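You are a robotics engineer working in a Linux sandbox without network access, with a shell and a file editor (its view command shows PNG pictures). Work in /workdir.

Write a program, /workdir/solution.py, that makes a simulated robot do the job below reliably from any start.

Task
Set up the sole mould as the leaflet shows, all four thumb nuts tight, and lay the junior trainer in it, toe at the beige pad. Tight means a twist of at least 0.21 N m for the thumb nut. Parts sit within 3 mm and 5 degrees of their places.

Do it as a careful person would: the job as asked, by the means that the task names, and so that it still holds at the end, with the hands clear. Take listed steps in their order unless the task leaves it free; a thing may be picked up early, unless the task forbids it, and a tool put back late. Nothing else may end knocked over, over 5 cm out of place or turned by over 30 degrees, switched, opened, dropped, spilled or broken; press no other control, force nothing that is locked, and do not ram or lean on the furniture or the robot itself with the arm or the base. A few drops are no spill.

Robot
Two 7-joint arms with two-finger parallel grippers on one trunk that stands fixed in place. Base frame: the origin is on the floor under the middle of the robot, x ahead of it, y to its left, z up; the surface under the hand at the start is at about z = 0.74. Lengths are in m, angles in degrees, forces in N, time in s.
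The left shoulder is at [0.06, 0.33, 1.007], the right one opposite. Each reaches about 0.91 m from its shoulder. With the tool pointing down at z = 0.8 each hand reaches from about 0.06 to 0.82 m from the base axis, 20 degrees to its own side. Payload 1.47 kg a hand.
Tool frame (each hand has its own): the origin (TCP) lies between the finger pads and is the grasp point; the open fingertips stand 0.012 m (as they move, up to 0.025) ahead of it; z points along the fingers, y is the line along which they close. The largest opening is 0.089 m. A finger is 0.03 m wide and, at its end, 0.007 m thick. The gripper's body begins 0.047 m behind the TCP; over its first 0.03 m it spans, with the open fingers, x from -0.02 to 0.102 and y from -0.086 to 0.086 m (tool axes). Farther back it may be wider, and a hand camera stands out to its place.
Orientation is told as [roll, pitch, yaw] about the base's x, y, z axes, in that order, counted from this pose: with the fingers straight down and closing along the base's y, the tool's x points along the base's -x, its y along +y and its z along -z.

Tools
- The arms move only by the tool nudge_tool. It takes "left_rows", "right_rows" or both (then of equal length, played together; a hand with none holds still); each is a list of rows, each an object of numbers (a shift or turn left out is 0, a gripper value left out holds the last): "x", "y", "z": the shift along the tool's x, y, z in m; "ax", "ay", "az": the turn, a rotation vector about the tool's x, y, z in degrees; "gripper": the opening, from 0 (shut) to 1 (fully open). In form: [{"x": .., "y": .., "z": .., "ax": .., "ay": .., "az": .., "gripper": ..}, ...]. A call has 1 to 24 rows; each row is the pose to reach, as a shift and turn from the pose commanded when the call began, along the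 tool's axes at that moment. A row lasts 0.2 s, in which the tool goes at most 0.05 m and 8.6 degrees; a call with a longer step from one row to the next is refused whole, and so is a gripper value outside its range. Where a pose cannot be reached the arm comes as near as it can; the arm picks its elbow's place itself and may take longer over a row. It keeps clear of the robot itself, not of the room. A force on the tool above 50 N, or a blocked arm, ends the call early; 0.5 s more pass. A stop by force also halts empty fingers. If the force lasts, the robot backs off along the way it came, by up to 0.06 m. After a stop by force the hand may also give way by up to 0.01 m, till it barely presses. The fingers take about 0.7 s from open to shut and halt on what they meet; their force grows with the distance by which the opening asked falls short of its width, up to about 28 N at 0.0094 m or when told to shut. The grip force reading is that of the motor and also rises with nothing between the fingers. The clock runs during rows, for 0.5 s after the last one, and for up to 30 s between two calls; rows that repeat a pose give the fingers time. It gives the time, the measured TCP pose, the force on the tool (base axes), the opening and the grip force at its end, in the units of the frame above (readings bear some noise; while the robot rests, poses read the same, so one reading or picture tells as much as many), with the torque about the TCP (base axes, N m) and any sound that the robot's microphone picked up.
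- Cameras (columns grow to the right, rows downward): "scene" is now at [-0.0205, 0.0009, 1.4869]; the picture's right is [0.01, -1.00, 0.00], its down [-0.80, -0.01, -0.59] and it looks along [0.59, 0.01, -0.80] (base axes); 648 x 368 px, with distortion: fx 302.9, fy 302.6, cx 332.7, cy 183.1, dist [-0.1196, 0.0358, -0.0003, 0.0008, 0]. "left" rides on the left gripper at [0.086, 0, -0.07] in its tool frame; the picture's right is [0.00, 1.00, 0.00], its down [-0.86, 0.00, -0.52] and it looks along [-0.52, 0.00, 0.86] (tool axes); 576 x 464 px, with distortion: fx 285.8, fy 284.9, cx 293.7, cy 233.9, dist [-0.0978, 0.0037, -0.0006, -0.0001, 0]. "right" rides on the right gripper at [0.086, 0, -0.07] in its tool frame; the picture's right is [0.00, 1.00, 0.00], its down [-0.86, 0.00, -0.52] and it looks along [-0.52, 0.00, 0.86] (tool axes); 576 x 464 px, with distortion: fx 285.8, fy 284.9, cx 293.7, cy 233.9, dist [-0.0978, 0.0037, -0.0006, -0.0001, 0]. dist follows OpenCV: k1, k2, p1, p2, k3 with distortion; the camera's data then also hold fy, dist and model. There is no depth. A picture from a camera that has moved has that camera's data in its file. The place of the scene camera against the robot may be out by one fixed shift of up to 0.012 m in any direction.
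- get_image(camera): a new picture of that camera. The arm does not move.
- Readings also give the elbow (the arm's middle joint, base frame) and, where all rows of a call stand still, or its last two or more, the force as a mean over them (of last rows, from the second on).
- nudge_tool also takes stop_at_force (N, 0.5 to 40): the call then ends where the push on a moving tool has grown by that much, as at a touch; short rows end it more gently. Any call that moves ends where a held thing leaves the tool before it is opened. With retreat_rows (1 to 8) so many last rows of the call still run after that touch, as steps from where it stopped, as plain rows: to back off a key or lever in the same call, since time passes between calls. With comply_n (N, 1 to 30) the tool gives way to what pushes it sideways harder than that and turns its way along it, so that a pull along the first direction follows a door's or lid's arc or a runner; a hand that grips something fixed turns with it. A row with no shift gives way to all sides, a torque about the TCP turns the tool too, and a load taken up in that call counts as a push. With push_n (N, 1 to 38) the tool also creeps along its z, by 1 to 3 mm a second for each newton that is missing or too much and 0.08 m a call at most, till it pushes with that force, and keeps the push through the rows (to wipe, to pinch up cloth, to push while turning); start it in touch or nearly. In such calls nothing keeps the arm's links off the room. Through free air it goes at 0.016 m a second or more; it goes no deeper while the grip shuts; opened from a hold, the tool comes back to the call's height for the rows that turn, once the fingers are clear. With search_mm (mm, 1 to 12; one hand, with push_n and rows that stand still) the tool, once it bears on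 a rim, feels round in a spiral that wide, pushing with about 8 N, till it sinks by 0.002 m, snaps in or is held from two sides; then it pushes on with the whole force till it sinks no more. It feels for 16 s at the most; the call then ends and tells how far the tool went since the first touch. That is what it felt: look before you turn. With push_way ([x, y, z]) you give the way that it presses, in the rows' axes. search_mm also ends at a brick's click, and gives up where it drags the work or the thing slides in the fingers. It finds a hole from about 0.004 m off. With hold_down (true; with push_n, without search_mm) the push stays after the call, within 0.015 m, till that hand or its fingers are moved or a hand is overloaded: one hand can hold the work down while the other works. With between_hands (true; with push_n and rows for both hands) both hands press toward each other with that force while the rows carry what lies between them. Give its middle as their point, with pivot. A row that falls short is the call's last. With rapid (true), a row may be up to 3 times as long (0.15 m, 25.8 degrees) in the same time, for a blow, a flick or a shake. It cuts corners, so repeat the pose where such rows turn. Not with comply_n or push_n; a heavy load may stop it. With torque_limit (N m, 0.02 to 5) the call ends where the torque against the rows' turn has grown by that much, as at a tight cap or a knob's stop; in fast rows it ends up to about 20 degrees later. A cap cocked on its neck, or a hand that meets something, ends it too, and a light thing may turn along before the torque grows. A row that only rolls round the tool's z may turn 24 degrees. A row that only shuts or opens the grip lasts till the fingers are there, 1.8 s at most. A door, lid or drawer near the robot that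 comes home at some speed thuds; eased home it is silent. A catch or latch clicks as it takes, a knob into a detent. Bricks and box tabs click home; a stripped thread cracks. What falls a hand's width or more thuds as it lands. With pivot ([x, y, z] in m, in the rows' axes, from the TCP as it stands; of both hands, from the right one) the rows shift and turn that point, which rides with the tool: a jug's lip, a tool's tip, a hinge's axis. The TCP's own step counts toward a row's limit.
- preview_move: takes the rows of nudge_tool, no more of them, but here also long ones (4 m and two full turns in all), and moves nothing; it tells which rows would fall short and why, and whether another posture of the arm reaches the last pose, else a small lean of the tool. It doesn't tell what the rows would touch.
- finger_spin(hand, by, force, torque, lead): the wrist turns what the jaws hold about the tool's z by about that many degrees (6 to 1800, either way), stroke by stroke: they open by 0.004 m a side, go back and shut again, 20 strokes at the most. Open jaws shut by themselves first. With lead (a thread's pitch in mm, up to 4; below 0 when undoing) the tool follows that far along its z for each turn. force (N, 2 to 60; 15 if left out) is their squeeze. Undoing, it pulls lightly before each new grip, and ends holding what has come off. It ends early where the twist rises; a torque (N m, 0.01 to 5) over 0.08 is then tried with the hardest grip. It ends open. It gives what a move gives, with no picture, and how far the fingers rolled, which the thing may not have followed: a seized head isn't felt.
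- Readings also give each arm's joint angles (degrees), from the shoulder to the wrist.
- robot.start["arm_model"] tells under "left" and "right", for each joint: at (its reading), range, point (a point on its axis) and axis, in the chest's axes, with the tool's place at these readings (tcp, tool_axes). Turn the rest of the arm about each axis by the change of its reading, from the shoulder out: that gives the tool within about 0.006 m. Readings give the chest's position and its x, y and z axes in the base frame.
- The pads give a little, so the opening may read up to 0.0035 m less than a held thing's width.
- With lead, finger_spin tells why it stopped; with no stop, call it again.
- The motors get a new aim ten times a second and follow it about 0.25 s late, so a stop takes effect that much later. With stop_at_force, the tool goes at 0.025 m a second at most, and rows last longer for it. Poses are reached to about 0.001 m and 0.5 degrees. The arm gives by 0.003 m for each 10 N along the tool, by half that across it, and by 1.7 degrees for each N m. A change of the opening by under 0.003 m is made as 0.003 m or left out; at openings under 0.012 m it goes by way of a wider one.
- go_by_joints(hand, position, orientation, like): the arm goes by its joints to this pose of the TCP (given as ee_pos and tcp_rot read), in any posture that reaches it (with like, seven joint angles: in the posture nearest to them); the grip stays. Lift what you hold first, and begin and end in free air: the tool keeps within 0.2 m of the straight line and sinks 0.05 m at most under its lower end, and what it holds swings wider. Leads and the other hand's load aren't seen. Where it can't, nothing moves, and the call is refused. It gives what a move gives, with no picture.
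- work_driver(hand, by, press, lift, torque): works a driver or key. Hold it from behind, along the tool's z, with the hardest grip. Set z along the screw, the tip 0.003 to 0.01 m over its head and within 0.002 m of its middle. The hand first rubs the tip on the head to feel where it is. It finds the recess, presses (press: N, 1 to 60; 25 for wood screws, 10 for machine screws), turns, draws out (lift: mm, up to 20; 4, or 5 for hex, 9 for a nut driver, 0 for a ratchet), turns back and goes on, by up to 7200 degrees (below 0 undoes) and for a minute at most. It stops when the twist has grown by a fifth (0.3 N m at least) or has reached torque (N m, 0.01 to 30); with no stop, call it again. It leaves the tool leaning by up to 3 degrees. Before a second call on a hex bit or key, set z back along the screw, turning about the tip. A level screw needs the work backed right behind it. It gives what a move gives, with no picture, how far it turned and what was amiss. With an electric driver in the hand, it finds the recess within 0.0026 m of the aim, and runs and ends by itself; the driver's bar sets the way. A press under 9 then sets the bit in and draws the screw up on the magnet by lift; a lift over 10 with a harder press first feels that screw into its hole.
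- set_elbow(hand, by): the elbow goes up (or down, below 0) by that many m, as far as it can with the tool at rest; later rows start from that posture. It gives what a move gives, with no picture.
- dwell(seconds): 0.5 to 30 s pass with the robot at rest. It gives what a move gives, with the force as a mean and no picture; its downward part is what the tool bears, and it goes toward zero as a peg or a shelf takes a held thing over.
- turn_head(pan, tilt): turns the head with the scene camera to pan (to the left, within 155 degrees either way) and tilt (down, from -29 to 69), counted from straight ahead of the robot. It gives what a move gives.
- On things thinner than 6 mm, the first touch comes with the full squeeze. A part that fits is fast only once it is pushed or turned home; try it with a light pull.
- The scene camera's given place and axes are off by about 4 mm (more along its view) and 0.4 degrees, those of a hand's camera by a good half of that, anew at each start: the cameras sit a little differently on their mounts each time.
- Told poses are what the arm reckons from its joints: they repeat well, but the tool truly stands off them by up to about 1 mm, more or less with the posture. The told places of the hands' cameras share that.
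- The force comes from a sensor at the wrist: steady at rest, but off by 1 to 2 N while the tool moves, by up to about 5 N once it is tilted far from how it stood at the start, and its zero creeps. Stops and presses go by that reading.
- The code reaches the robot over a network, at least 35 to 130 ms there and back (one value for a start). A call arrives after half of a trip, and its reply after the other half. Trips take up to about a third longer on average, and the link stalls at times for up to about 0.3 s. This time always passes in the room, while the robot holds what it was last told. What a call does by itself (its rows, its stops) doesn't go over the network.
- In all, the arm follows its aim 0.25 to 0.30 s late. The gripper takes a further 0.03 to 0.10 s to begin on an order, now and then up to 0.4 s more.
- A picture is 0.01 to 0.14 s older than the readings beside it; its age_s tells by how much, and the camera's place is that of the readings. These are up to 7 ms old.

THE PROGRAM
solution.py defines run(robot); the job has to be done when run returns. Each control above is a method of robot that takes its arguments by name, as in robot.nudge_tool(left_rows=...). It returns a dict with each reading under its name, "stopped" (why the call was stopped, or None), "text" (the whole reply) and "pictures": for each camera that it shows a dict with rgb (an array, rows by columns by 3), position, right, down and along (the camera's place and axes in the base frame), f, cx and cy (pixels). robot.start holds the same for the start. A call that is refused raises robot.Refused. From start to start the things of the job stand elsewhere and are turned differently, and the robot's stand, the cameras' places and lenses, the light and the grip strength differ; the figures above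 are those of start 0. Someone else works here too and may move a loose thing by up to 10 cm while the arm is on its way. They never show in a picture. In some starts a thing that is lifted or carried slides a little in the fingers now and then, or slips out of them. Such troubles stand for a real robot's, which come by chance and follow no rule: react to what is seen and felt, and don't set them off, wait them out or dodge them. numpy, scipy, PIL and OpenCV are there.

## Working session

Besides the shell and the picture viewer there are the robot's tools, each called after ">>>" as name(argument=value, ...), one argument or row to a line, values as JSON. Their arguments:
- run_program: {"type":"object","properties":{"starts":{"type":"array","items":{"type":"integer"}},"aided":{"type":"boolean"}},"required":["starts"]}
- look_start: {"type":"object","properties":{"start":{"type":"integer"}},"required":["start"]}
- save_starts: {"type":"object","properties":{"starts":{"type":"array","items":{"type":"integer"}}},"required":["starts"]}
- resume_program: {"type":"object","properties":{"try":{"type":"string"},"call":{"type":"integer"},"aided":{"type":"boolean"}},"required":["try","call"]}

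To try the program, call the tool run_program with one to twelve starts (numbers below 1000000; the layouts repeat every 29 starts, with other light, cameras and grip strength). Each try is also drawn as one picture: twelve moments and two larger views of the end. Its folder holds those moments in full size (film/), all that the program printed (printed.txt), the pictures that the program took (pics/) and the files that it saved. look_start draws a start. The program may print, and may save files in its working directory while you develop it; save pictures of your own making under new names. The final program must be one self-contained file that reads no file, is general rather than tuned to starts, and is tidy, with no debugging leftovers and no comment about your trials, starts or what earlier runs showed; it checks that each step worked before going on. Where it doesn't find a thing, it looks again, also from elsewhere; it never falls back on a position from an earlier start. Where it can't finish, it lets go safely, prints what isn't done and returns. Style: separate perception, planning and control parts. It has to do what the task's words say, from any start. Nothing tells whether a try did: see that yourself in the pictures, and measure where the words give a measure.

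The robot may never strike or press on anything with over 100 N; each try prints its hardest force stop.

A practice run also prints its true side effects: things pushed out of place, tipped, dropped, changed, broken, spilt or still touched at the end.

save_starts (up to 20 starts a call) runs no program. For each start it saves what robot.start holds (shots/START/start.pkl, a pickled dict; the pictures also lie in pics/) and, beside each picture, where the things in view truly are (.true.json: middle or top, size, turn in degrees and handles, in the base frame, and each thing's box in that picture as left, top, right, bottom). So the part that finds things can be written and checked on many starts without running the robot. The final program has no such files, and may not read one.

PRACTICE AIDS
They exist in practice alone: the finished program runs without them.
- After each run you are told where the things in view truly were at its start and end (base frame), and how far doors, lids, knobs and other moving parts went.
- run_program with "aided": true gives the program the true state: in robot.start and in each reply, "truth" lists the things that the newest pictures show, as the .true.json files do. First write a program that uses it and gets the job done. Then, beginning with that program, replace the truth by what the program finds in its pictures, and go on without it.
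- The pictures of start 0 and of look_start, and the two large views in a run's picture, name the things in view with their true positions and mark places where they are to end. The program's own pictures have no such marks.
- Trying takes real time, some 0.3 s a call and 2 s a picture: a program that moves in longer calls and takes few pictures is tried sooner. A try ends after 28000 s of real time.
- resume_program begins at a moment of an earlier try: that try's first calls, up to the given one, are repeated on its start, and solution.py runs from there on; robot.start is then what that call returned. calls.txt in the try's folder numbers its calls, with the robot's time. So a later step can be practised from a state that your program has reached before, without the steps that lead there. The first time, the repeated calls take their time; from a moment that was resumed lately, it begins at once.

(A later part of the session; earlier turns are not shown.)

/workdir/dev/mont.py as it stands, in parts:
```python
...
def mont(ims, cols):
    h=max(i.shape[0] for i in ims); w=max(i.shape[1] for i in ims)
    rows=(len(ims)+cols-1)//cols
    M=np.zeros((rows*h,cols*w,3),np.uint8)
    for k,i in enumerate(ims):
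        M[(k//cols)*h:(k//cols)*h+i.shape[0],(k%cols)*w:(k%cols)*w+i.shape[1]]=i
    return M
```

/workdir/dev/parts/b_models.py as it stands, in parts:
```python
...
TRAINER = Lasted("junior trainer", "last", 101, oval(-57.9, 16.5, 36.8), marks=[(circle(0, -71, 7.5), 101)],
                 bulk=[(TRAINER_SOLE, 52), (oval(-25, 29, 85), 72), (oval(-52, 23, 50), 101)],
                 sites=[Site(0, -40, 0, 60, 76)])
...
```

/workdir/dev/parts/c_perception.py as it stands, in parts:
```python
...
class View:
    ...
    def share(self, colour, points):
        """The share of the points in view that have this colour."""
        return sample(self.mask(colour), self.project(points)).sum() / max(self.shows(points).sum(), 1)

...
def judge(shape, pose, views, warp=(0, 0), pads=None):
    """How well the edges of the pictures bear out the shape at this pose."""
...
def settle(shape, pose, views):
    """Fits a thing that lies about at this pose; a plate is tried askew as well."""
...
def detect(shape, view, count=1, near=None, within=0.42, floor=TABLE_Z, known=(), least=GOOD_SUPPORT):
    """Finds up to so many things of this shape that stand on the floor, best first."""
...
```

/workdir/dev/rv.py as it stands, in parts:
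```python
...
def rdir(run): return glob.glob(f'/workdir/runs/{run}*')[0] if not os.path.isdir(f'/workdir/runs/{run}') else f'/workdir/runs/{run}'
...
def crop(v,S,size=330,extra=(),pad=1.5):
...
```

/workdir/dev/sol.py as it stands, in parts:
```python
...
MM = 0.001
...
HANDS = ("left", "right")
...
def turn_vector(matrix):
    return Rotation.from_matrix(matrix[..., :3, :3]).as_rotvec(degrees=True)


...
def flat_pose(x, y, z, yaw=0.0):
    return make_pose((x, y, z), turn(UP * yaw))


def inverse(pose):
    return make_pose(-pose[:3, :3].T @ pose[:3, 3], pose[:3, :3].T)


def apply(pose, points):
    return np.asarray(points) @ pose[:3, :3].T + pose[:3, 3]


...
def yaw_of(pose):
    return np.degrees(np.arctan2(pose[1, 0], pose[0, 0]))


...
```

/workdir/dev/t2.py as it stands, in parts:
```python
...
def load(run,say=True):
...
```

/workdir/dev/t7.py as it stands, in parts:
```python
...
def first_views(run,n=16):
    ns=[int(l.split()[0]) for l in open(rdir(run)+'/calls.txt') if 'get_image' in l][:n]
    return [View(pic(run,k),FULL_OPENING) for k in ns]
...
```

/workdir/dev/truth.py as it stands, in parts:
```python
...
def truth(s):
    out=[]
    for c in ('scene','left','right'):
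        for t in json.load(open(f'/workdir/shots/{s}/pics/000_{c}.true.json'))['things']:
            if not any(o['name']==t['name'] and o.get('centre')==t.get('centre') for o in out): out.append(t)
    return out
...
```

```bash
cd /workdir/runs/009_start5 && grep -v '    \. ' log.txt | cut -c1-230 | head -70
```

```text
[0 0s] cpus 2
[21 46s] calib 6 [ 1.   -0.52  5.52] [-0.27 -0.08 -0.17] [554.29 -89.44 740.62] yaw -89.8 tilt 0.1 0.86 4.7s
[39 81s] calib 7 [ 0.6  -1.33  4.85] [ 0.09  0.18 -0.02] [554.08 -89.5  740.16] yaw -90.0 tilt 0.1 0.89 3.7s
[39 81s]   take_in 19 missing {'junior trainer': 1} 11.2s
[39 81s] PLAN sole pad right site 0 lean 0 cost 1.3 open +15 [ 519.03 -375.27  740.09] yaw -90.6 tilt 0.0 -> [554.11 -89.51 756.16] yaw -90.0 tilt 0.1  0.1s
[41 101s]   check sole pad d [-0.18  0.01  0.1 ] [-0.03 -0.07 -0.2 ] sup 1.00 vs truth [-0.15  0.74  0.18] 0.2 tilt 0  0.0s
[43 103s]   check sole pad d [-0.13 -0.15  0.02] [ 0.   -0.03 -0.01] sup 0.99 vs truth [-0.28  0.59  0.2 ] 0.2 tilt 0  0.0s
[48 110s]   held sole pad sup 0.85 shown 0.59 d(tool) [-1.46 -0.06  2.6 ] [-0.01 -0.57 -0.23] vs truth [-1.63  0.63 -2.19] 0.1 tilt 0 0.7s
[50 114s]   held sole pad sup 0.83 shown 0.59 d(tool) [-0.11 -0.27  0.09] [ 0.02 -0.09 -0.14] vs truth [-2.38  0.28 -2.57] 0.2 tilt 1 0.7s
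[52 116s]   held sole pad sup 0.81 shown 0.59 d(tool) [-0.06  0.05 -0.09] [ 0.   -0.    0.05] vs truth [-1.88 -0.27 -2.05] 0.2 tilt 1 0.7s
[55 121s]   lower from [ 0.01  0.22 16.79] [-0.21  0.01  0.2 ] to 0.8 of 10.0 [-0.53 -0.44  0.82] [-0.21  0.11 -0.3 ]
[58 124s]   near sole pad sup 0.94 shown 0.80 d [1.29 0.4  1.3 ] [ 0.03 -0.54 -0.  ] vs truth [-1.17  0.47  0.28] -0.3 tilt 0 0.0s
[58 124s] PLAN wall block left site 0 lean 0 cost 0.1 open +15 [697.53 317.88 740.04] yaw 100.1 tilt 0.1 -> [554.08  -8.45 756.68] yaw 90.2 tilt 0.1  0.1s
[61 132s]   check wall block d [ 0.22 -0.78  0.62] [0.05 0.03 0.44] sup 0.87 vs truth [-0.25  0.1   0.66] 0.6 tilt 0  0.1s
[63 134s]   check wall block d [ 0.48 -0.22  0.03] [0.   0.01 0.14] sup 0.84 vs truth [ 0.23 -0.11  0.69] 0.7 tilt 0  0.1s
[68 139s]   held wall block sup 0.75 shown 0.45 d(tool) [ 0.05 -0.09  0.05] [-0.   -0.01 -0.02] vs truth [0.46 0.28 1.24] -0.3 tilt 0 0.8s
[70 143s]   held wall block sup 0.88 shown 0.45 d(tool) [-0.2   0.06 -0.14] [ 0.01 -1.51 -0.17] vs truth [-0.31  0.3   1.47] 0.2 tilt 0 0.8s
[72 145s]   held wall block sup 0.84 shown 0.45 d(tool) [ 0.07 -0.07 -0.03] [ 0.   -0.03 -0.06] vs truth [0.43 0.35 1.41] 0.3 tilt 2 0.4s
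[75 150s]   lower from [-0.62 -0.17 17.73] [ 0.07 -0.22  0.12] to 3.3 of 10.0 [0.51 0.03 3.33] [ 0.07 -0.12  0.12]
[78 152s]   near wall block sup 0.78 shown 1.00 d [ 0.93 -0.08  1.2 ] [ 0.06  0.06 -0.44] vs truth [1.53 0.46 3.21] -0.2 tilt 0 0.1s
[78 152s] MISHAP the wall block is not down in its seat
[78 152s] PLAN wall block left site 0 lean 0 cost 0.0 open +15 [555.52  -8.5  761.21] yaw 89.8 tilt 0.2 -> [554.08  -8.45 756.68] yaw -89.8 tilt 0.1  0.1s
[80 154s]   take_in [] missing {'junior trainer': 1, 'wall block': 1} 0.4s
[80 154s]   check wall block d [0. 0. 0.] [0. 0. 0.] sup 0.66 vs truth [1.53 0.46 3.21] -0.2 tilt 0 LOST ['wall block'] 0.4s
[80 154s] MISHAP the wall block has been moved
[83 164s]   take_in [] missing {'junior trainer': 1, 'wall block': 1} 0.3s
[85 168s]   take_in [] missing {'junior trainer': 1, 'wall block': 1} 0.4s
[87 173s]   take_in [] missing {'junior trainer': 1, 'wall block': 1} 0.2s
[90 181s]   take_in [] missing {'junior trainer': 1, 'wall block': 1} 1.5s
[92 185s]   take_in [] missing {'junior trainer': 1, 'wall block': 1} 0.3s
[94 188s]   take_in [] missing {'junior trainer': 1, 'wall block': 1} 0.5s
[97 196s]   take_in [] missing {'junior trainer': 1, 'wall block': 1} 0.6s
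[99 199s]   take_in [] missing {'junior trainer': 1, 'wall block': 1} 0.6s
[101 202s]   take_in [] missing {'junior trainer': 1, 'wall block': 1} 0.4s
[104 210s]   take_in [] missing {'junior trainer': 1, 'wall block': 1} 0.2s
[106 214s]   take_in [] missing {'junior trainer': 1, 'wall block': 1} 0.2s
[108 217s]   take_in [] missing {'junior trainer': 1, 'wall block': 1} 0.2s
[110 221s]   take_in [] missing {'junior trainer': 1, 'wall block': 1} 0.4s
[112 226s]   take_in [] missing {'junior trainer': 1, 'wall block': 1} 0.3s
[114 229s]   take_in [] missing {'junior trainer': 1, 'wall block': 1} 0.4s
[116 233s]   take_in [('junior trainer', '[ 600.15 -555.99  740.03] yaw -47.0 tilt 0.0', np.float64(0.8))] missing {'wall block': 1} 0.5s
[118 237s]   take_in [] missing {'wall block': 1} 0.3s
[121 244s]   take_in [] missing {'wall block': 1} 0.3s
[123 248s]   take_in [] missing {'wall block': 1} 0.4s
[125 253s]   take_in [] missing {'wall block': 1} 0.2s
[127 257s]   take_in [] missing {'wall block': 1} 0.1s
[129 261s]   take_in [] missing {'wall block': 1} 0.2s
[131 264s]   take_in [] missing {'wall block': 1} 0.8s
[133 270s]   take_in [] missing {'wall block': 1} 0.1s
[135 273s]   take_in [] missing {'wall block': 1} 0.1s
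[135 273s] PLAN wall block left site 0 lean 0 cost 0.3 open +15 [709.42  84.25 740.04] yaw 90.8 tilt 0.1 -> [554.08  -8.45 756.68] yaw 90.2 tilt 0.1  0.2s
[137 277s]   check wall block d [ 0.53 -0.53  0.62] [ 0.06  0.03 -0.02] sup 0.81 vs truth [-0.04  0.72  0.66] -0.2 tilt 0  0.0s
[139 279s]   check wall block d [ 0.27 -0.08  0.02] [-0.    0.   -0.44] sup 0.93 vs truth [0.23 0.63 0.68] -0.7 tilt 0  0.0s
[144 284s]   held wall block sup 0.92 shown 0.45 d(tool) [-0.4  -0.11 -0.01] [-0.   -0.03  0.15] vs truth [-0.41 -0.05  1.19] 0.2 tilt 0 0.0s
[146 287s]   held wall block sup 0.95 shown 0.45 d(tool) [-1.7  -0.12 -0.76] [-0.01 -1.61 -0.  ] vs truth [-1.27  0.33 -0.45] 0.3 tilt 0 0.0s
[148 288s]   held wall block sup 0.88 shown 0.45 d(tool) [ 0.19  0.01 -0.93] [ 0.1  -1.52 -0.37] vs truth [-1.28  0.16  0.13] 0.7 tilt 0 0.8s
[150 290s]   held wall block sup 0.91 shown 0.45 d(tool) [ 4.78 -0.   -4.86] [ 0.04  0.95 -0.12] vs truth [ 2.77 -0.29  3.87] 0.3 tilt 0 0.0s
[152 291s]   held wall block sup 1.00 shown 0.45 d(tool) [-6.36 -0.11 -3.2 ] [-0.04 -3.8   0.03] vs truth [-3.67  0.56 -1.65] 0.4 tilt 0 0.1s
[154 292s]   held wall block sup 0.93 shown 0.41 d(tool) [-0.4   0.04 -8.55] [-0.01 -4.04  0.01] vs truth [-4.96  0.2  -2.97] 1.0 tilt 0 0.0s
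[155 293s]   lower from [-3.97 -0.32 22.39] [ 0.06  4.38 -0.14] to 20.3 of 10.0 [-4.   -0.06 20.3 ] [ 0.26  4.48 -0.12]
[157 294s]   held wall block sup 1.00 shown 0.41 d(tool) [ 1.21 -0.23 -3.93] [-0.07  0.54 -0.04] vs truth [-4.45  0.62 -2.67] 1.1 tilt 3 0.0s
[159 295s]   held wall block sup 0.93 shown 0.41 d(tool) [ 0.1   0.58 -0.81] [ 0.29 -3.02 -0.09] vs truth [-4.15  0.26 -2.38] 0.4 tilt 1 0.0s
[161 296s]   held wall block sup 0.89 shown 0.41 d(tool) [-0.13 -0.09 -0.02] [-0.04  0.01  0.16] vs truth [-3.98  0.35 -3.08] 0.2 tilt 2 0.0s
[163 297s]   held wall block sup 0.96 shown 0.41 d(tool) [ 1.23  0.01 -0.77] [ 0.03 -0.31 -0.01] vs truth [-2.85 -0.07 -1.87] 0.3 tilt 2 0.0s
[164 298s]   lower from [-1.13 -0.6  24.45] [0.04 0.86 0.16] to 24.3 of 10.0 [-1.15 -0.63 24.35] [-0.06  0.96  0.13]
[166 299s]   held wall block sup 0.98 shown 0.41 d(tool) [ 0.03 -0.11 -0.  ] [ 0.01 -0.01 -0.07] vs truth [-2.82 -0.16 -1.96] 0.2 tilt 2 0.0s
[168 300s]   held wall block sup 1.00 shown 0.41 d(tool) [-0.59  0.12 -0.15] [ 0.01 -0.02 -0.02] vs truth [-3.61 -0.28 -1.93] 0.2 tilt 3 0.0s
[170 301s]   held wall block sup 0.96 shown 0.41 d(tool) [ 0.66 -0.04  0.15] [ 0.02  0.01 -0.07] vs truth [-2.65  0.16 -1.85] 0.3 tilt 2 0.0s
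[172 302s]   held wall block sup 0.96 shown 0.41 d(tool) [ 0.06 -0.04  0.03] [-0.02  0.02  0.09] vs truth [-2.59  0.1  -1.96] 0.2 tilt 2 0.0s
[173 304s]   lower from [-0.84 -0.43 24.36] [0.04 0.76 0.03] to 24.5 of 10.0 [-0.92 -0.43 24.46] [0.04 0.66 0.03]
```

View /workdir/start0/pics/000_scene.png

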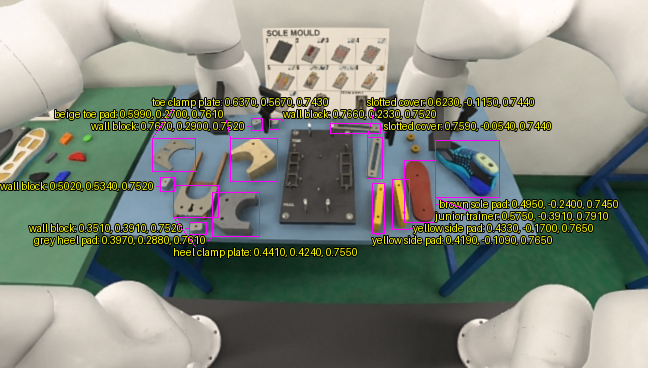

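```bash
cd /workdir/dev && cat > t12.py <<'E'
from rv import *
for run in sys.argv[1:]:
    M=pickle.load(open(rdir(run)+'/moves.pkl','rb'))
    for hand in HANDS:
        m=[x for x in M if x['hand']==hand]
        # pure dead reckoning of the commanded pose from the rows sent
        cmd=m[0]['aim']; out=[]
        for a,b in zip(m,m[1:]):
            step=inverse(a['aim'])@a['last']; cmd=cmd@step
            e=(b['before'][:3,3]-cmd[:3,3])*1000; r=turn_vector(b['before'][:3,:3]@cmd[:3,:3].T)
            e2=(b['before']@inverse(a['before']@step))
            out.append((a['n'],a['rows'],e,r,(b['before'][:3,3]-(a['before']@step)[:3,3])*1000,bool(b['stopped'])))
            if b['stopped'] or np.abs(e).max()>4: cmd=b['before']
        print(run,hand,len(out))
        for o in out[:44]: print(*o)
        break
E
python3 t12.py 009_start1
```

```text
009_start1 left 424
3 24 [-0.24  1.03  0.45] [0.1  0.2  0.35] [-0.24  1.03  0.45] False
4 14 [-0.13  0.47 -0.73] [-0.05  0.   -0.15] [ 0.73 -0.97 -1.12] False
6 5 [-0.44  0.25  0.61] [-0.1  -0.05  0.09] [ 0.22 -0.23  1.16] False
8 5 [ 0.23 -0.13  0.52] [-0.15 -0.09  0.22] [ 0.37 -0.37 -0.44] False
10 24 [-0.05  0.54  0.64] [-0.1   0.06 -0.03] [-0.59  0.92  0.01] False
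11 11 [0.08 0.09 0.17] [-0.16 -0.21 -0.04] [ 0.17 -0.39 -0.52] False
13 10 [-0.96 -0.17 -0.2 ] [-0.13 -0.1   0.12] [-1.14 -0.23 -0.11] False
15 11 [0.19 0.19 0.52] [0.03 0.15 0.07] [0.95 0.5  0.62] False
17 11 [0.38 1.05 0.11] [ 0.19 -0.29  0.27] [ 0.05  0.93 -0.5 ] False
19 10 [0.51 0.32 0.15] [-0.04 -0.06 -0.02] [ 0.36 -1.1  -0.52] False
21 18 [-0.32  0.34 -0.11] [-0.3  -0.14  0.  ] [-0.96 -0.08  0.23] False
40 24 [-0.41  0.1  -1.07] [ 0.18  0.06 -0.06] [-0.47  0.54 -5.17] False
41 1 [ 0.19 -0.13 -0.14] [ 0.23  0.05 -0.03] [ 0.6  -0.23  0.93] False
43 6 [0.85 0.24 0.15] [ 0.14  0.24 -0.12] [0.7  0.14 0.29] False
45 1 [0.31 0.14 0.15] [ 0.14  0.25 -0.18] [-0.54 -0.11  0.  ] False
46 15 [0.84 0.16 0.57] [ 0.12 -0.18  0.27] [ 0.79 -0.12  0.42] False
47 1 [0.64 0.16 0.97] [ 0.02 -0.17  0.26] [-0.2  0.   0.4] False
48 4 [ 0.18  0.61 -0.13] [0.13 0.02 0.27] [-0.34  0.46 -1.1 ] False
50 14 [0.48 0.19 0.26] [ 0.02  0.04 -0.  ] [ 1.71 -0.74 -0.26] False
52 5 [-0.24  0.33  0.29] [ 0.06 -0.22  0.16] [-0.73  0.13  0.03] False
54 2 [-0.21  0.21 -0.02] [ 0.05 -0.11  0.2 ] [-0.01 -0.12 -0.31] False
56 8 [0.22 0.43 6.41] [ 0.05 -0.21  0.2 ] [0.4  0.2  6.43] True
57 1 [ 0.   -0.03 -0.1 ] [ 0. -0. -0.] [ 0.   -0.03 -0.1 ] False
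58 4 [-0.3   0.07  6.  ] [ 0. -0. -0.] [-0.3  0.1  6.1] True
59 2 [ 0.09 -0.25 -0.18] [-0.01  0.19  0.05] [ 0.09 -0.25 -0.18] False
61 7 [0.27 0.05 5.42] [-0.    0.09  0.05] [0.23 0.3  5.6 ] True
62 1 [ 0.08 -0.1  -0.  ] [-0. -0.  0.] [ 0.08 -0.1  -0.  ] False
63 3 [-0.22  0.    5.3 ] [0.1  0.   0.02] [-0.3  0.1  5.3] True
64 1 [ 0.11 -0.07  0.1 ] [-0.1   0.1  -0.02] [ 0.11 -0.07  0.1 ] False
65 3 [ 0.   -0.27  5.33] [-0.1  -0.1   0.08] [-0.1  -0.2   5.23] True
66 1 [ 0.6 -0.2 -0.1] [ 0.  -0.  -0.1] [ 0.6 -0.2 -0.1] False
67 4 [ 1.2  0.1 -0.1] [ 0.  -0.  -0.1] [0.6 0.3 0. ] False
69 11 [ 1.79 -0.89 -1.21] [-0.03  0.32 -0.2 ] [ 0.28 -0.59 -1.11] False
71 6 [ 1.98 -1.23 -0.29] [-0.13  0.31 -0.4 ] [ 0.52 -0.31  0.91] False
73 1 [ 1.65 -1.19 -0.79] [-0.18  0.38 -0.25] [-0.34  0.04 -0.5 ] False
74 5 [ 1.46 -1.47 -0.81] [-0.24  0.45 -0.24] [-0.05 -0.22 -0.02] False
75 1 [ 1.56 -1.47 -0.61] [-0.24  0.45 -0.24] [0.1 0.  0.2] False
76 4 [ 1.75 -1.33 -1.61] [-0.24  0.45 -0.24] [-0.12 -0.02 -1.  ] False
78 14 [ 0.16  0.35 -0.59] [-0.13  0.03 -0.27] [-0.48  0.91 -1.52] False
80 1 [0.63 0.24 0.09] [-0.08  0.38 -0.14] [ 0.47 -0.11  0.68] False
82 8 [ 0.74 -0.8   1.06] [-0.08  0.28 -0.14] [ 0.22 -1.01  0.97] False
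83 1 [-0.26 -0.5   0.16] [-0.08  0.28 -0.24] [-1.   0.3 -0.9] False
84 4 [-0.14 -0.13 -0.14] [-0.08  0.28 -0.14] [-0.09  0.31 -0.3 ] False
86 5 [ 0.26 -0.15  0.18] [ 0.04  0.14 -0.39] [ 0.2  -0.07  0.33] False
```

```bash
cd /workdir/runs/009_start1 && awk -F'[][ ]' '$2>=46 && $2<=68' log.txt | cut -c1-260; cd ../009_start5; grep -n 'did not get' log.txt | head -3;  grep -n -B3 'did not get' log.txt | head -12 | cut -c1-250
```

```text
[46 117s]    . nudge l 15 {'stop_at_force': 4.5} [ 441.1 -287.9  765.8] F [-0.2, 0.2, -0.6] T [-0.03, -0.04, 0.01] w 0.0759 0.1 j [ 55  66  12  50 -21  62  66]  
[47 119s]    . nudge l 1  [ 440.9 -287.9  766.2] F [-0.1, 0.1, 1.0] T [0.07, -0.08, -0.08] w 0.0585 26.3 j [ 55  66  12  50 -21  62  66]  
[48 120s]    . nudge l 4  [ 440.5 -287.4  805.1] F [-0.2, 0.2, -2.4] T [-0.02, 0.01, 0.01] w 0.0585 26.9 j [ 55  63  13  49 -20  66  65]  
[49 120s]   held sole pad sup 0.78 shown 0.65 d(tool) [-0.93  0.25  2.61] [-0.1  -1.16  0.18] vs truth [ 0.62  0.18 -1.4 ] -0.2 tilt 0 0.8s
[50 124s]    . nudge l 14  [512.8   9.5 812.1] F [-0.3, 0.2, -2.5] T [-0.01, 0.0, 0.0] w 0.0585 26.3 j [ 28  24   9 115 -17  35  50]  
[51 124s]   held sole pad sup 0.84 shown 0.66 d(tool) [-2.85  0.05  0.84] [ 0.01  0.39 -0.25] vs truth [-2.22  0.43 -1.71] 0.3 tilt 1 0.8s
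[52 127s]    . nudge l 5  [514.3  10.1 814. ] F [-0.4, 0.4, -2.2] T [-0.03, -0.01, 0.0] w 0.0585 26.7 j [ 28  24   9 115 -16  35  50]  
[53 127s]   held sole pad sup 0.84 shown 0.66 d(tool) [0.63 0.17 0.1 ] [ 0.   -0.02 -0.02] vs truth [-2.12  0.91 -1.88] 0.3 tilt 1 0.8s
[54 129s]    . nudge l 2  [513.7  10.2 801.8] F [-0.1, 0.1, -2.3] T [0.01, 0.03, 0.01] w 0.0585 26.4 j [ 28  25   9 115 -17  34  50]  
[55 129s]   held sole pad sup 0.82 shown 0.66 d(tool) [-0.06 -0.11 -0.08] [0.   0.01 0.02] vs truth [-1.87  0.12 -2.15] 0.3 tilt 1 0.8s
[56 131s]    . nudge l 8 {'stop_at_force': 4.5} [514.1  10.4 791.6] F [-0.8, 0.3, -0.8] T [-0.02, -0.04, 0.01] w 0.0585 26.2 j [ 28  26   8 115 -18  32  51] STOP stopped in row 6 (left hand): the force on the tool changed by as much as was asked; the commanded
[57 132s]    . nudge l 1  [514.   10.4 791.5] F [-1.1, 0.2, -0.7] T [-0.01, -0.07, 0.01] w 0.0585 26.4 j [ 28  26   8 115 -18  32  51]  
[58 133s]    . nudge l 4 {'stop_at_force': 4.5} [513.7  10.5 791.1] F [-1.0, 0.4, -1.0] T [-0.04, -0.03, 0.01] w 0.0585 26.4 j [ 28  26   8 115 -18  32  51] STOP stopped in row 3 (left hand): the force on the tool changed by as much as was asked; the commanded
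[58 133s]   lower from [-0.1  -0.02 16.63] [-0.   -0.01  0.05] to 6.0 of 10.0 [-0.05  0.28  6.  ] [-0.   -0.11  0.05]
[59 134s]    . nudge l 2  [513.9  10.  802. ] F [-0.4, 0.3, -2.3] T [-0.04, -0.01, 0.01] w 0.0585 26.2 j [ 28  25   9 115 -17  34  50]  
[60 134s]   held sole pad sup 0.85 shown 0.66 d(tool) [-0.43 -0.28  0.16] [ 0.05 -0.66 -0.01] vs truth [-2.09  0.19 -2.33] 0.3 tilt 0 0.8s
[61 137s]    . nudge l 7 {'stop_at_force': 4.5} [514.1  10.3 791.6] F [-0.9, 0.3, -0.7] T [-0.01, -0.06, 0.0] w 0.0585 26.0 j [ 28  26   8 115 -17  32  50] STOP stopped in row 7 (left hand): the force on the tool changed by as much as was asked; the commanded 
[62 138s]    . nudge l 1  [514.1  10.2 791.6] F [-0.9, 0.0, -0.8] T [0.01, -0.09, 0.01] w 0.0585 26.6 j [ 28  26   8 115 -17  32  50]  
[63 139s]    . nudge l 3 {'stop_at_force': 4.5} [513.8  10.3 790.9] F [-1.1, 0.1, -1.3] T [0.02, -0.02, 0.04] w 0.0585 26.4 j [ 28  26   8 115 -17  32  50] STOP stopped in row 3 (left hand): the force on the tool changed by as much as was asked; the commanded 
[64 140s]    . nudge l 1  [513.8  10.2 791. ] F [-1.7, 0.4, -1.3] T [0.01, 0.01, 0.06] w 0.0585 25.7 j [ 28  26   8 115 -17  33  50]  
[65 141s]    . nudge l 3 {'stop_at_force': 4.5} [513.7  10.  790.8] F [-1.0, 0.1, -1.1] T [0.04, -0.03, 0.04] w 0.0585 25.7 j [ 28  26   8 115 -18  32  51] STOP stopped in row 3 (left hand): the force on the tool changed by as much as was asked; the commanded 
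[65 141s]   lower from [-0.4   0.06 16.46] [0.04 0.86 0.07] to 5.4 of 10.0 [-0.5   0.13  5.4 ] [0.04 0.66 0.17]
[66 142s]    . nudge l 1  [514.3   9.8 790.7] F [-0.4, 0.1, -0.4] T [0.0, -0.07, 0.01] w 0.0663 0.1 j [ 28  27   8 115 -17  32  50]  
[67 144s]    . nudge l 4  [514.9  10.1 835.7] F [-0.1, 0.2, -0.5] T [-0.01, -0.03, 0.0] w 0.0663 0.0 j [ 27  22  10 114 -15  38  48]  
[68 144s]   near sole pad sup 0.88 shown 0.86 d [ 0.2  -0.26 -3.03] [-0.23 -1.19 -0.17] vs truth [-0.11  0.03  1.58] 0.2 tilt 0 0.1s
[68 144s] PLAN wall block left site 0 lean 0 cost 0.1 open +15 [745.53 187.97 740.04] yaw 127.1 tilt 0.1 -> [555.57 -70.86 757.21] yaw 90.2 tilt 0.0  0.1s
316:[306 494s] MISHAP the right arm did not get through (None)
318:[307 497s] MISHAP the right arm did not get through (None)
391:[378 640s] MISHAP the left arm did not get through (None)
313-[304 493s]    . nudge r 4  [557.5  -8.  863.1] F [-0.2, 0.1, -1.7] T [0.0, -0.05, 0.01] w 0.022 27.4 j [  2  35  38  95 -25  58  50]  
314-[305 493s]   held wall block sup 0.97 shown 0.46 d(tool) [-3.29 -0.9   2.99] [-0.07 -1.8   0.03] vs truth [-0.45  0.28  0.43] 0.1 tilt 0 0.0s
315-[306 494s]    . nudge r 5  [556.1  -8.1 822.4] F [-2.1, -0.7, 6.9] T [-0.08, 0.05, 0.0] w 0.022 27.6 j [  3  38  36  98 -28  53  50]  
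316:[306 494s] MISHAP the right arm did not get through (None)
317-[307 497s]    . nudge r 8  [513.3  66.9 786.6] F [-0.2, 0.3, -1.7] T [-0.02, -0.04, 0.0] w 0.022 27.8 j [ 13  43  35  95 -32  51  61]  
318:[307 497s] MISHAP the right arm did not get through (None)
--
388-[376 638s]    . nudge l 4  [513.4  66.8 821.6] F [-0.1, -0.4, -1.3] T [0.05, -0.02, 0.0] w 0.022 28.3 j [ 23  21   8 115  -6  44  34]  
389-[377 638s]   held wall block sup 1.00 shown 0.45 d(tool) [-2.67 -0.15  3.07] [-0.03 -1.94  0.05] vs truth [-0.14  0.43  0.88] 0.4 tilt 0 0.0s
390-[378 640s]    . nudge l 7  [555.6  -8.9 822.4] F [0.0, -0.1, 4.4] T [0.05, 0.09, 0.0] w 0.022 27.4 j [27 33  9 96 -8 49 39]  
391:[378 640s] MISHAP the left arm did not get through (None)
--
```

```bash
cd /workdir/dev && cat t7.py t8.py t_det.py t_shoe.py refine.py mont.py | head -170; ls ../shots | head -40
```

```text
from rv import *
def first_views(run,n=16):
    ns=[int(l.split()[0]) for l in open(rdir(run)+'/calls.txt') if 'get_image' in l][:n]
    return [View(pic(run,k),FULL_OPENING) for k in ns]
if __name__=='__main__':
    V=first_views('008_start13')[:8]
    m=[x for v in V[2::-1] for x in detect(MOULD,v,least=.4)][0]; print(m.place,yaw_of(m.pose),m.support)
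    U=[v for v in V if judge(MOULD,m.pose,[v]).shown>.55]
    mount,M=calibrate(U,m.pose); print(mount[:3,3]*1000,turn_vector(mount),M.place,M.support,[round(judge(MOULD,M.pose,[v]).support,2) for v in U])
    cv2.imwrite('/workdir/tmp/a.png',mont([overlay(v,[M],1) for v in U[1:]],3))
from t7 import *
for run in sys.argv[1:]:
  A=first_views(run); m=[x for v in A[2::-1] for x in detect(MOULD,v,least=.4)][0].pose
  for V in (A[:8],A[8:]):
    U=[v for v in V if judge(MOULD,m,[v]).shown>.55]; t=time.time()
    mount,M=calibrate(U,m); m=M.pose
    print(run,mount[:3,3]*1000,turn_vector(mount),M.place*1000,'%.2f tilt %.2f sup %.2f'%(yaw_of(m),tilt_of(m),M.support),'%.1fs'%(time.time()-t))
    for v in U:
        f=fit_pose(MOULD,m,[v],(3,3,3,.01,.01,.01),reaches=(2,2,1.5)); print('     %.2f %.2f'%(judge(MOULD,m,[v]).support,f.support),(f.place-m[:3,3])*1000)
import time,sys
from sol import *; from truth import *
NAMES={'brown sole pad':SOLE_PAD,'wall block':BLOCK,'slotted cover':COVER,'yellow side pad':SIDE_PAD,'grey heel pad':HEEL_PAD,'beige toe pad':TOE_PAD,'heel clamp plate':HEEL_PLATE,'toe clamp plate':TOE_PLATE,'junior trainer':TRAINER}
def overlay(view,sightings,sc=2):
    im=cv2.resize(np.clip(view.image,0,255).astype(np.uint8)[...,::-1],None,fx=sc,fy=sc,interpolation=cv2.INTER_CUBIC)
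    fr=cv2.resize(view.free,None,fx=sc,fy=sc); im[fr==0]=im[fr==0]*0.7+np.array([0,0,50])
    for s in sightings:
        uv=view.project(apply(s.pose,s.shape.edges[:,:3]))
        for u,v in uv: cv2.circle(im,(int((u+.5)*sc*16-8),int((v+.5)*sc*16-8)),14,(0,0,255),-1,16,4)
        u,v=uv.mean(0)*sc; cv2.putText(im,'%s %.2f'%(s.shape.name[:9],s.support),(int(u),int(v)),0,0.5,(0,255,0),1)
    return im
if __name__=='__main__':
    out={}
    for s in range(29):
        d=start(s); t=time.time(); V=[View(d['pictures'][h],0.0887) for h in HANDS]
        S=[x for v in V for x in detect(MOULD,v)]
        print(s,[(np.round(x.place[:2],3).tolist(),round(yaw_of(x.pose),1),round(x.support,2),round(x.shown,2)) for x in S],'%.1f'%(time.time()-t))
        if S: out[s]=S[0].pose
    pickle.dump(out,open('/workdir/tmp/moulds.pkl','wb'))
    cv2.imwrite('/workdir/tmp/a.png',np.hstack([overlay(v,S[:1],1.4) for v in V]))
from t2 import *
from scipy.optimize import least_squares
L=pickle.load(open('/workdir/runs/005_start0/views.pkl','rb'))
mount=motion_pose(np.array([-1.72,-.31,-3.32,-.27,-.14,.05]))
data=[(0,View(p,r[h+'_gripper_width'],mount)) for n,h,p,r,t in L[50:53]]
for s in (1,9,13,20):
    V,M=load(f'007_start{s}',False); data.append((s,[v for n,h,v in V if n=='survey'][3]))
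ss=sorted({s for s,v in data}); P0={}
for s in ss:
    T=[x for x in truth(s) if x['name']=='junior trainer'][0]; P0[s]=flat_pose(*T['centre'][:2],0.7408,T['yaw'])
C=[]
for s,v in data:
    R=cv2.resize(v.image[...,0]*cv2.dilate(cv2.morphologyEx(v.mask('last'),cv2.MORPH_OPEN,np.ones((3,3))),np.ones((7,7))),None,fx=4,fy=4,interpolation=cv2.INTER_CUBIC)
    c=(v.project(apply(P0[s],np.array([[0,-.05,.101],[0,-.071,.101]])))+.5)*4-.5
    top=np.percentile(R[int(c[0,1])-30:int(c[0,1])+30,int(c[0,0])-30:int(c[0,0])+30],80)
    cs=cv2.findContours((R>0.5*top+30).astype(np.uint8),cv2.RETR_EXTERNAL,cv2.CHAIN_APPROX_NONE)[0]
    k=[k for k in cs if cv2.pointPolygonTest(k,tuple(c[0]),False)>0][0][::6,0]
    pts=(k+.5)/4-.5; pts=pts[sample(v.free,pts,0)>0]; C.append(pts); print(s,len(pts),top)
def ov(y,w,l,p,egg):
    a=np.linspace(0,2*np.pi,120,endpoint=False); r=np.c_[np.cos(a),np.sin(a)]; r/=(np.abs(r)**p).sum(1,keepdims=True)**(1/p)
    return np.c_[r[:,0]*w*(1+egg*r[:,1]),r[:,1]*l+y]
def res(x):
    out=[]
    for (s,v),pts in zip(data,C):
        d=x[12+3*ss.index(s):][:3]; P=P0[s]@flat_pose(d[0]*MM,d[1]*MM,0,d[2])
        lo=ov(*x[5:10]); uv=v.project(apply(P,np.vstack([at_height(ov(*x[:5]),101),np.c_[lo,x[10]+x[11]*(lo[:,1]+58)]])*MM))
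        from scipy.spatial import ConvexHull
        eq=ConvexHull(uv).equations; out.append((pts@eq[:,:2].T+eq[:,2]).max(1))
    return np.r_[np.concatenate(out),x[12:]*3]
x0=np.r_[-58,16,36,2.5,0,-57,18.5,39,2.5,0,93,0,np.zeros(3*len(ss))]
r=least_squares(res,x0,loss='soft_l1',f_scale=0.4,diff_step=None); print(r.x[:12],r.x[12:].reshape(-1,3),np.median(np.abs(r.fun)),np.percentile(np.abs(r.fun),90))

ims=[]
for (s,v),pts in zip(data,C):
    im=overlay(v,[],3); x=r.x; d=x[12+3*ss.index(s):][:3]; P=P0[s]@flat_pose(d[0]*MM,d[1]*MM,0,d[2]); lo=ov(*x[5:10])
    for u in pts: cv2.circle(im,tuple(((u+.5)*3).astype(int).tolist()),1,(0,0,255),-1)
    for o,col in ((at_height(ov(*x[:5]),101),(0,255,0)),(np.c_[lo,x[10]+x[11]*(lo[:,1]+58)],(255,0,255))): cv2.polylines(im,[((v.project(apply(P,o*MM))+.5)*3).astype(np.int32)],True,col)
    c=pts.mean(0)*3; im=cv2.copyMakeBorder(im,250,250,250,250,0); ims.append(im[int(c[1]):int(c[1])+500,int(c[0]):int(c[0])+500])
cv2.imwrite('/workdir/tmp/a.png',mont(ims,4))
"""BA of normal offsets of a shape's edge points over many views (poses free, priors given)."""
from rv import *
def gather(runs,shape,kinds=('check','held','near'),most=60):
    out=[]
    for run in runs:
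        for r in recs(run):
            if r['shape']==shape.name and r['kind'] in kinds: out.append((run,r))
    if len(out)>most: out=[out[i] for i in np.linspace(0,len(out)-1,most).astype(int)]
    return [(view(run,r),r) for run,r in out]
def ba(shape,data,poses,spreads,iters=(6,5,4,3,3,2,2,2),smooth=3.0):
    E=shape.edges.copy(); N=np.cross(E[:,3:],UP); n=len(E); off=np.zeros(n)
    # loops
    cuts=[0]+[i+1 for i in range(n-1) if np.linalg.norm(E[i+1,:3]-E[i,:3])>0.0058 or i+1==shape.rim_count]+[n]
    D=[]
    for a,b in zip(cuts,cuts[1:]):
        for i in range(a,b):
            row=np.zeros(n); row[i]=1; row[a+(i+1-a)%(b-a)]-=1; D.append(row*smooth*(1 if a==0 else 6))
    D=np.array(D); mo=np.zeros((len(data),6)); cnt=np.zeros(n)
    for reach in iters:
        H=D.T@D+np.eye(n)*0.3; g=-H@off; parts=[]; cnt[:]=0; rs=[]
        for k,(v,r) in enumerate(data):
            fr=poses[k]@motion_pose(mo[k]); P=apply(fr,E[:,:3]+N*off[:,None]*MM)
            f,normal,o=v.match_edges(P,E[:,3:]@fr[:3,:3].T,reach); idx=np.nonzero(f)[0]; P,normal,o=P[f],normal[f],o[f]
            px=v.project(P); sl=np.column_stack([((v.project(P+s)-px)*normal).sum(1)/1e-5 for s in np.eye(3)*1e-5])
            w=(np.abs(sl).max(1,initial=0)<1e5)/np.sqrt(1+(4*o/reach)**2)/(0.3*reach)
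            A=motion_rows(P,sl,fr)*w[:,None]; B=np.zeros((len(idx),n)); B[np.arange(len(idx)),idx]=(sl*(N[idx]@fr[:3,:3].T)).sum(1)*MM*w
            Hp=A.T@A+np.diag(1/np.array(spreads[k])**2); gp=A.T@(o*w)-mo[k]/np.array(spreads[k])**2; C=A.T@B; Hi=np.linalg.inv(Hp)
            H+=B.T@B-C.T@Hi@C; g+=B.T@(o*w)-C.T@Hi@gp; parts.append((Hi,gp,C)); cnt[idx]+=np.abs(o)<1; rs.append(np.abs(o))
        d=np.linalg.solve(H,g); off+=d
        for k,(Hi,gp,C) in enumerate(parts): mo[k]+=Hi@(gp-C@d)
    print(shape.name,len(data),'views; median residual px',np.median(np.concatenate(rs)))
    return E,N,off,cnt,cuts,mo
def report(E,N,off,cnt,cuts,step=1):
    for a,b in zip(cuts,cuts[1:]):
        P=E[a:b,:2]/MM+N[a:b,:2]*off[a:b,None]
        if b-a<30: print('loop',P.mean(0),'r %.2f'%np.linalg.norm(P-P.mean(0),axis=1).mean(),'off %.2f'%off[a:b].mean(),'n',int(cnt[a:b].mean()))
        else: print('loop',' '.join('(%.0f,%.0f)%+.2f'%(*(E[i,:2]/MM),off[i])+('?' if cnt[i]<2 else '') for i in range(a,b,step)))
if __name__=='__main__':
    data=gather(['008_start0','008_start13'],SOLE_PAD)
    data=[d for d in data if d[1]['kind']!='held']+[d for d in data if d[1]['kind']=='held'][::6]
    poses=[]
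    for v,r in data:
        P=r['got']
        if r['kind']=='held':
            first=[x for x in recs('008_start0' if r['n'] in (0,) else '008_start0')]
            fits=[fit_pose(SOLE_PAD,P,[v],(5,5,.01,.3,.3,2),start=(0,y,0,0,0,0),reaches=WIDE_REACHES) for y in (0,)]
        poses.append(P)
    keep=[k for k,d in enumerate(data) if d[1]['kind']!='held']
    R0=recs('008_start0'); R1=recs('008_start13')
    D=[data[k] for k in keep]; PS=[poses[k] for k in keep]
    for run,R in (('008_start0',R0),('008_start13',R1)):
        H=[r for r in R if r['kind']=='held' and r['shape']=='sole pad']; hold=inverse(H[0]['tool'])@H[0]['expected']
        for r in H[:3]: D.append((view(run,r),r)); PS.append(r['tool']@hold)
    E,N,off,cnt,cuts,mo=ba(SOLE_PAD,D,PS,[(2,2,1.5,.5,.5,1)]*len(D))
    report(E,N,off,cnt,cuts,2); print(mo)
import cv2, numpy as np, sys
def mont(ims, cols):
    h=max(i.shape[0] for i in ims); w=max(i.shape[1] for i in ims)
    rows=(len(ims)+cols-1)//cols
    M=np.zeros((rows*h,cols*w,3),np.uint8)
    for k,i in enumerate(ims):
        M[(k//cols)*h:(k//cols)*h+i.shape[0],(k%cols)*w:(k%cols)*w+i.shape[1]]=i
    return M
0
1
10
11
12
13
14
15
16
17
18
19
2
20
21
22
23
24
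25
26
27
28
3
4
5
6
7
8
9
```

```bash
cd /workdir/dev && cat > t13.py <<'E'
from t7 import *
ims=[]
for run,s in (('009_start0',0),('009_start1',1),('009_start5',5),('009_start13',13)):
    A=first_views(run); st=list(pickle.load(open(rdir(run)+'/states.pkl','rb')).values())[0]
    T=[x for x in truth(s) if x['name']=='junior trainer']
    tr=pickle.load(open(rdir(run)+'/truth.pkl','rb')).get('junior trainer')
    P=flat_pose(*tr[0][1][:2],.7405,tr[0][2])
    for k,v in enumerate(A):
        h=HANDS[k//8]; v.pose=v.told@st['arms'][h][0]
        j=judge(TRAINER,P,[v])
        if k%8<3 and j.shown>.3:
            f=settle(TRAINER,P,[v]); d=detect(TRAINER,v,least=0)
            print(run,k,'shown %.2f sup %.2f'%(f.shown,f.support),(f.place-P[:3,3])*1000,'%.1f'%(yaw_of(f.pose)-yaw_of(P)),'share %.2f'%v.share('last',apply(f.pose,TRAINER.face)),[(round(x.support,2),(x.place-P[:3,3])*1000) for x in d])
            ims.append(crop(v,[f],330,pad=3))
cv2.imwrite('/workdir/tmp/a.png',mont(ims,4))
E
python3 t13.py
```

```text
009_start0 8 shown 1.00 sup 0.97 [0.57 0.64 0.04] -0.3 share 0.90 [(np.float64(0.96), array([ 0.35,  0.91, -0.45]))]
009_start0 9 shown 0.35 sup 0.81 [ 0.61 -0.26 -0.01] -0.1 share 1.02 [(np.float64(0.65), array([-100.05,  -48.63,   -0.51]))]
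009_start1 8 shown 1.00 sup 0.81 [ 0.21  0.59 -0.  ] 1.3 share 0.91 [(np.float64(0.89), array([ 0.65, -2.59, -0.48]))]
009_start5 8 shown 0.85 sup 0.69 [ 1.16 -0.89 -0.03] -1.9 share 0.86 [(np.float64(0.81), array([-1.52,  1.94, -0.46]))]
009_start13 8 shown 1.00 sup 0.79 [ 0.39 -0.46  0.05] 0.4 share 0.92 [(np.float64(0.79), array([ 0.34, -0.52, -0.44]))]
```

View /workdir/tmp/a.png

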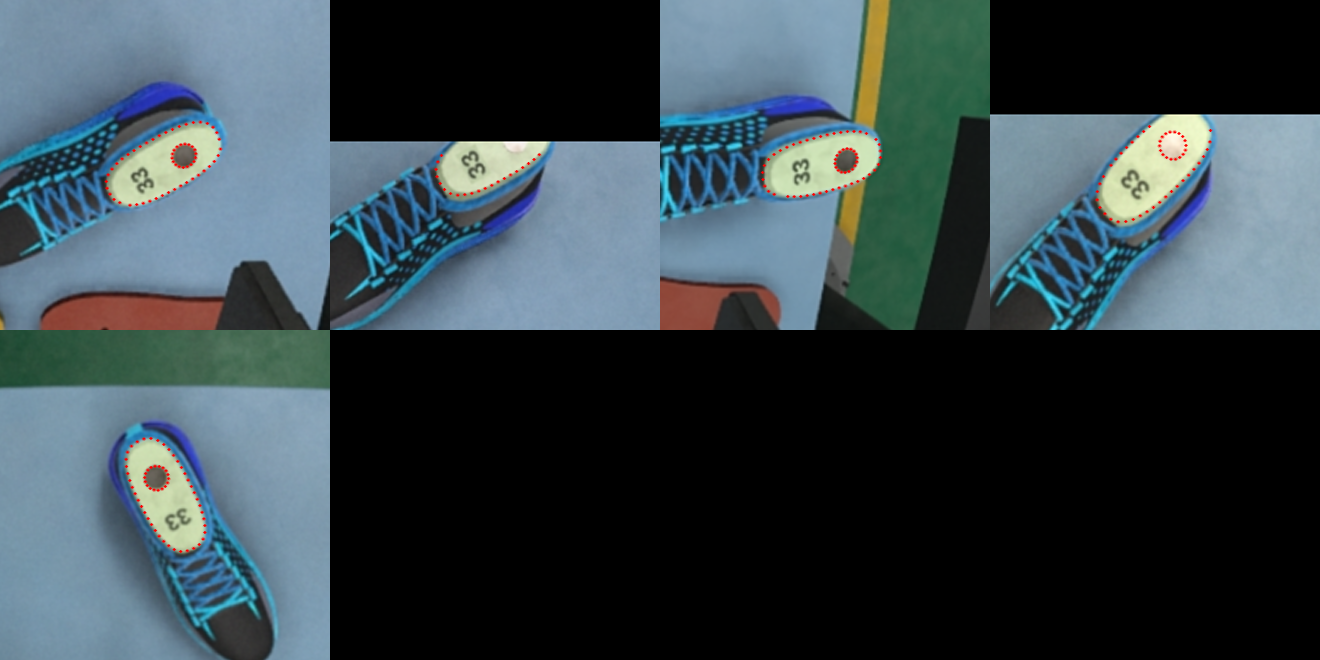

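```bash
cd /workdir/dev && cat > t14.py <<'E'
from rv import *
rows=[]
for run in ('009_start0','009_start1','009_start5','009_start13'):
    M=pickle.load(open(rdir(run)+'/moves.pkl','rb'))
    for hand in HANDS:
        m=[x for x in M if x['hand']==hand]
        prev=None
        for a,b in zip(m,m[1:]):
            step=inverse(a['aim'])@a['last']; d=(a['last'][:3,3]-a['aim'][:3,3])*1000
            de=(b['before'][:3,3]-(a['before'][:3,3]+d*MM))*1000
            ok=not b['stopped'] and not a['stopped'] and np.abs(de).max()<3
            if ok and prev is not None: rows.append(np.r_[prev,d,de,a['rows']])
            prev=d if ok else None
R=np.array(rows); p,d,de=R[:,:3],R[:,3:6],R[:,6:9]; lat=lambda v:np.linalg.norm(v[:,:2],axis=1)
def rep(n,k): print('%-28s'%n,k.sum(),'mean',de[k].mean(0),'std',de[k].std(0))
down=lambda v:(v[:,2]<-4)&(lat(v)<2.5); up=lambda v:(v[:,2]>4)&(lat(v)<2.5); still=lambda v:np.linalg.norm(v,axis=1)<1e-6; small=lambda v:(np.linalg.norm(v,axis=1)<2.5)&~still(v)
rep('down after down',down(d)&down(p)); rep('down after long',down(d)&(lat(p)>20)); rep('down after up',down(d)&up(p)); rep('down after small',down(d)&small(p))
rep('up after still',up(d)&still(p)); rep('still',still(d)); rep('small',small(d)); rep('long',lat(d)>20)
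k=small(d); 
for i in range(3): print(np.polyfit(d[k,i],de[k,i],1),d[k,i].std())
E
python3 t14.py
```

```text
down after down              14 mean [-0.18  0.17 -0.44] std [0.52 0.33 0.97]
down after long              35 mean [-0.04  0.05  0.03] std [0.48 0.47 0.67]
down after up                69 mean [ 0.06 -0.08  0.  ] std [0.41 0.44 0.5 ]
down after small             83 mean [ 0.03  0.11 -0.04] std [0.4  0.41 0.53]
up after still               107 mean [-0.25  0.11 -0.23] std [0.4  0.37 0.79]
still                        105 mean [-0.01 -0.01  0.08] std [0.22 0.22 0.48]
small                        206 mean [ 0.07 -0.03 -0.03] std [0.49 0.48 0.48]
long                         433 mean [-0.   -0.01 -0.04] std [0.58 0.47 0.61]
[0.21 0.07] 0.5776058306179451
[ 0.71 -0.01] 0.2732345612874436
[ 0.04 -0.03] 0.30170187444961455
```

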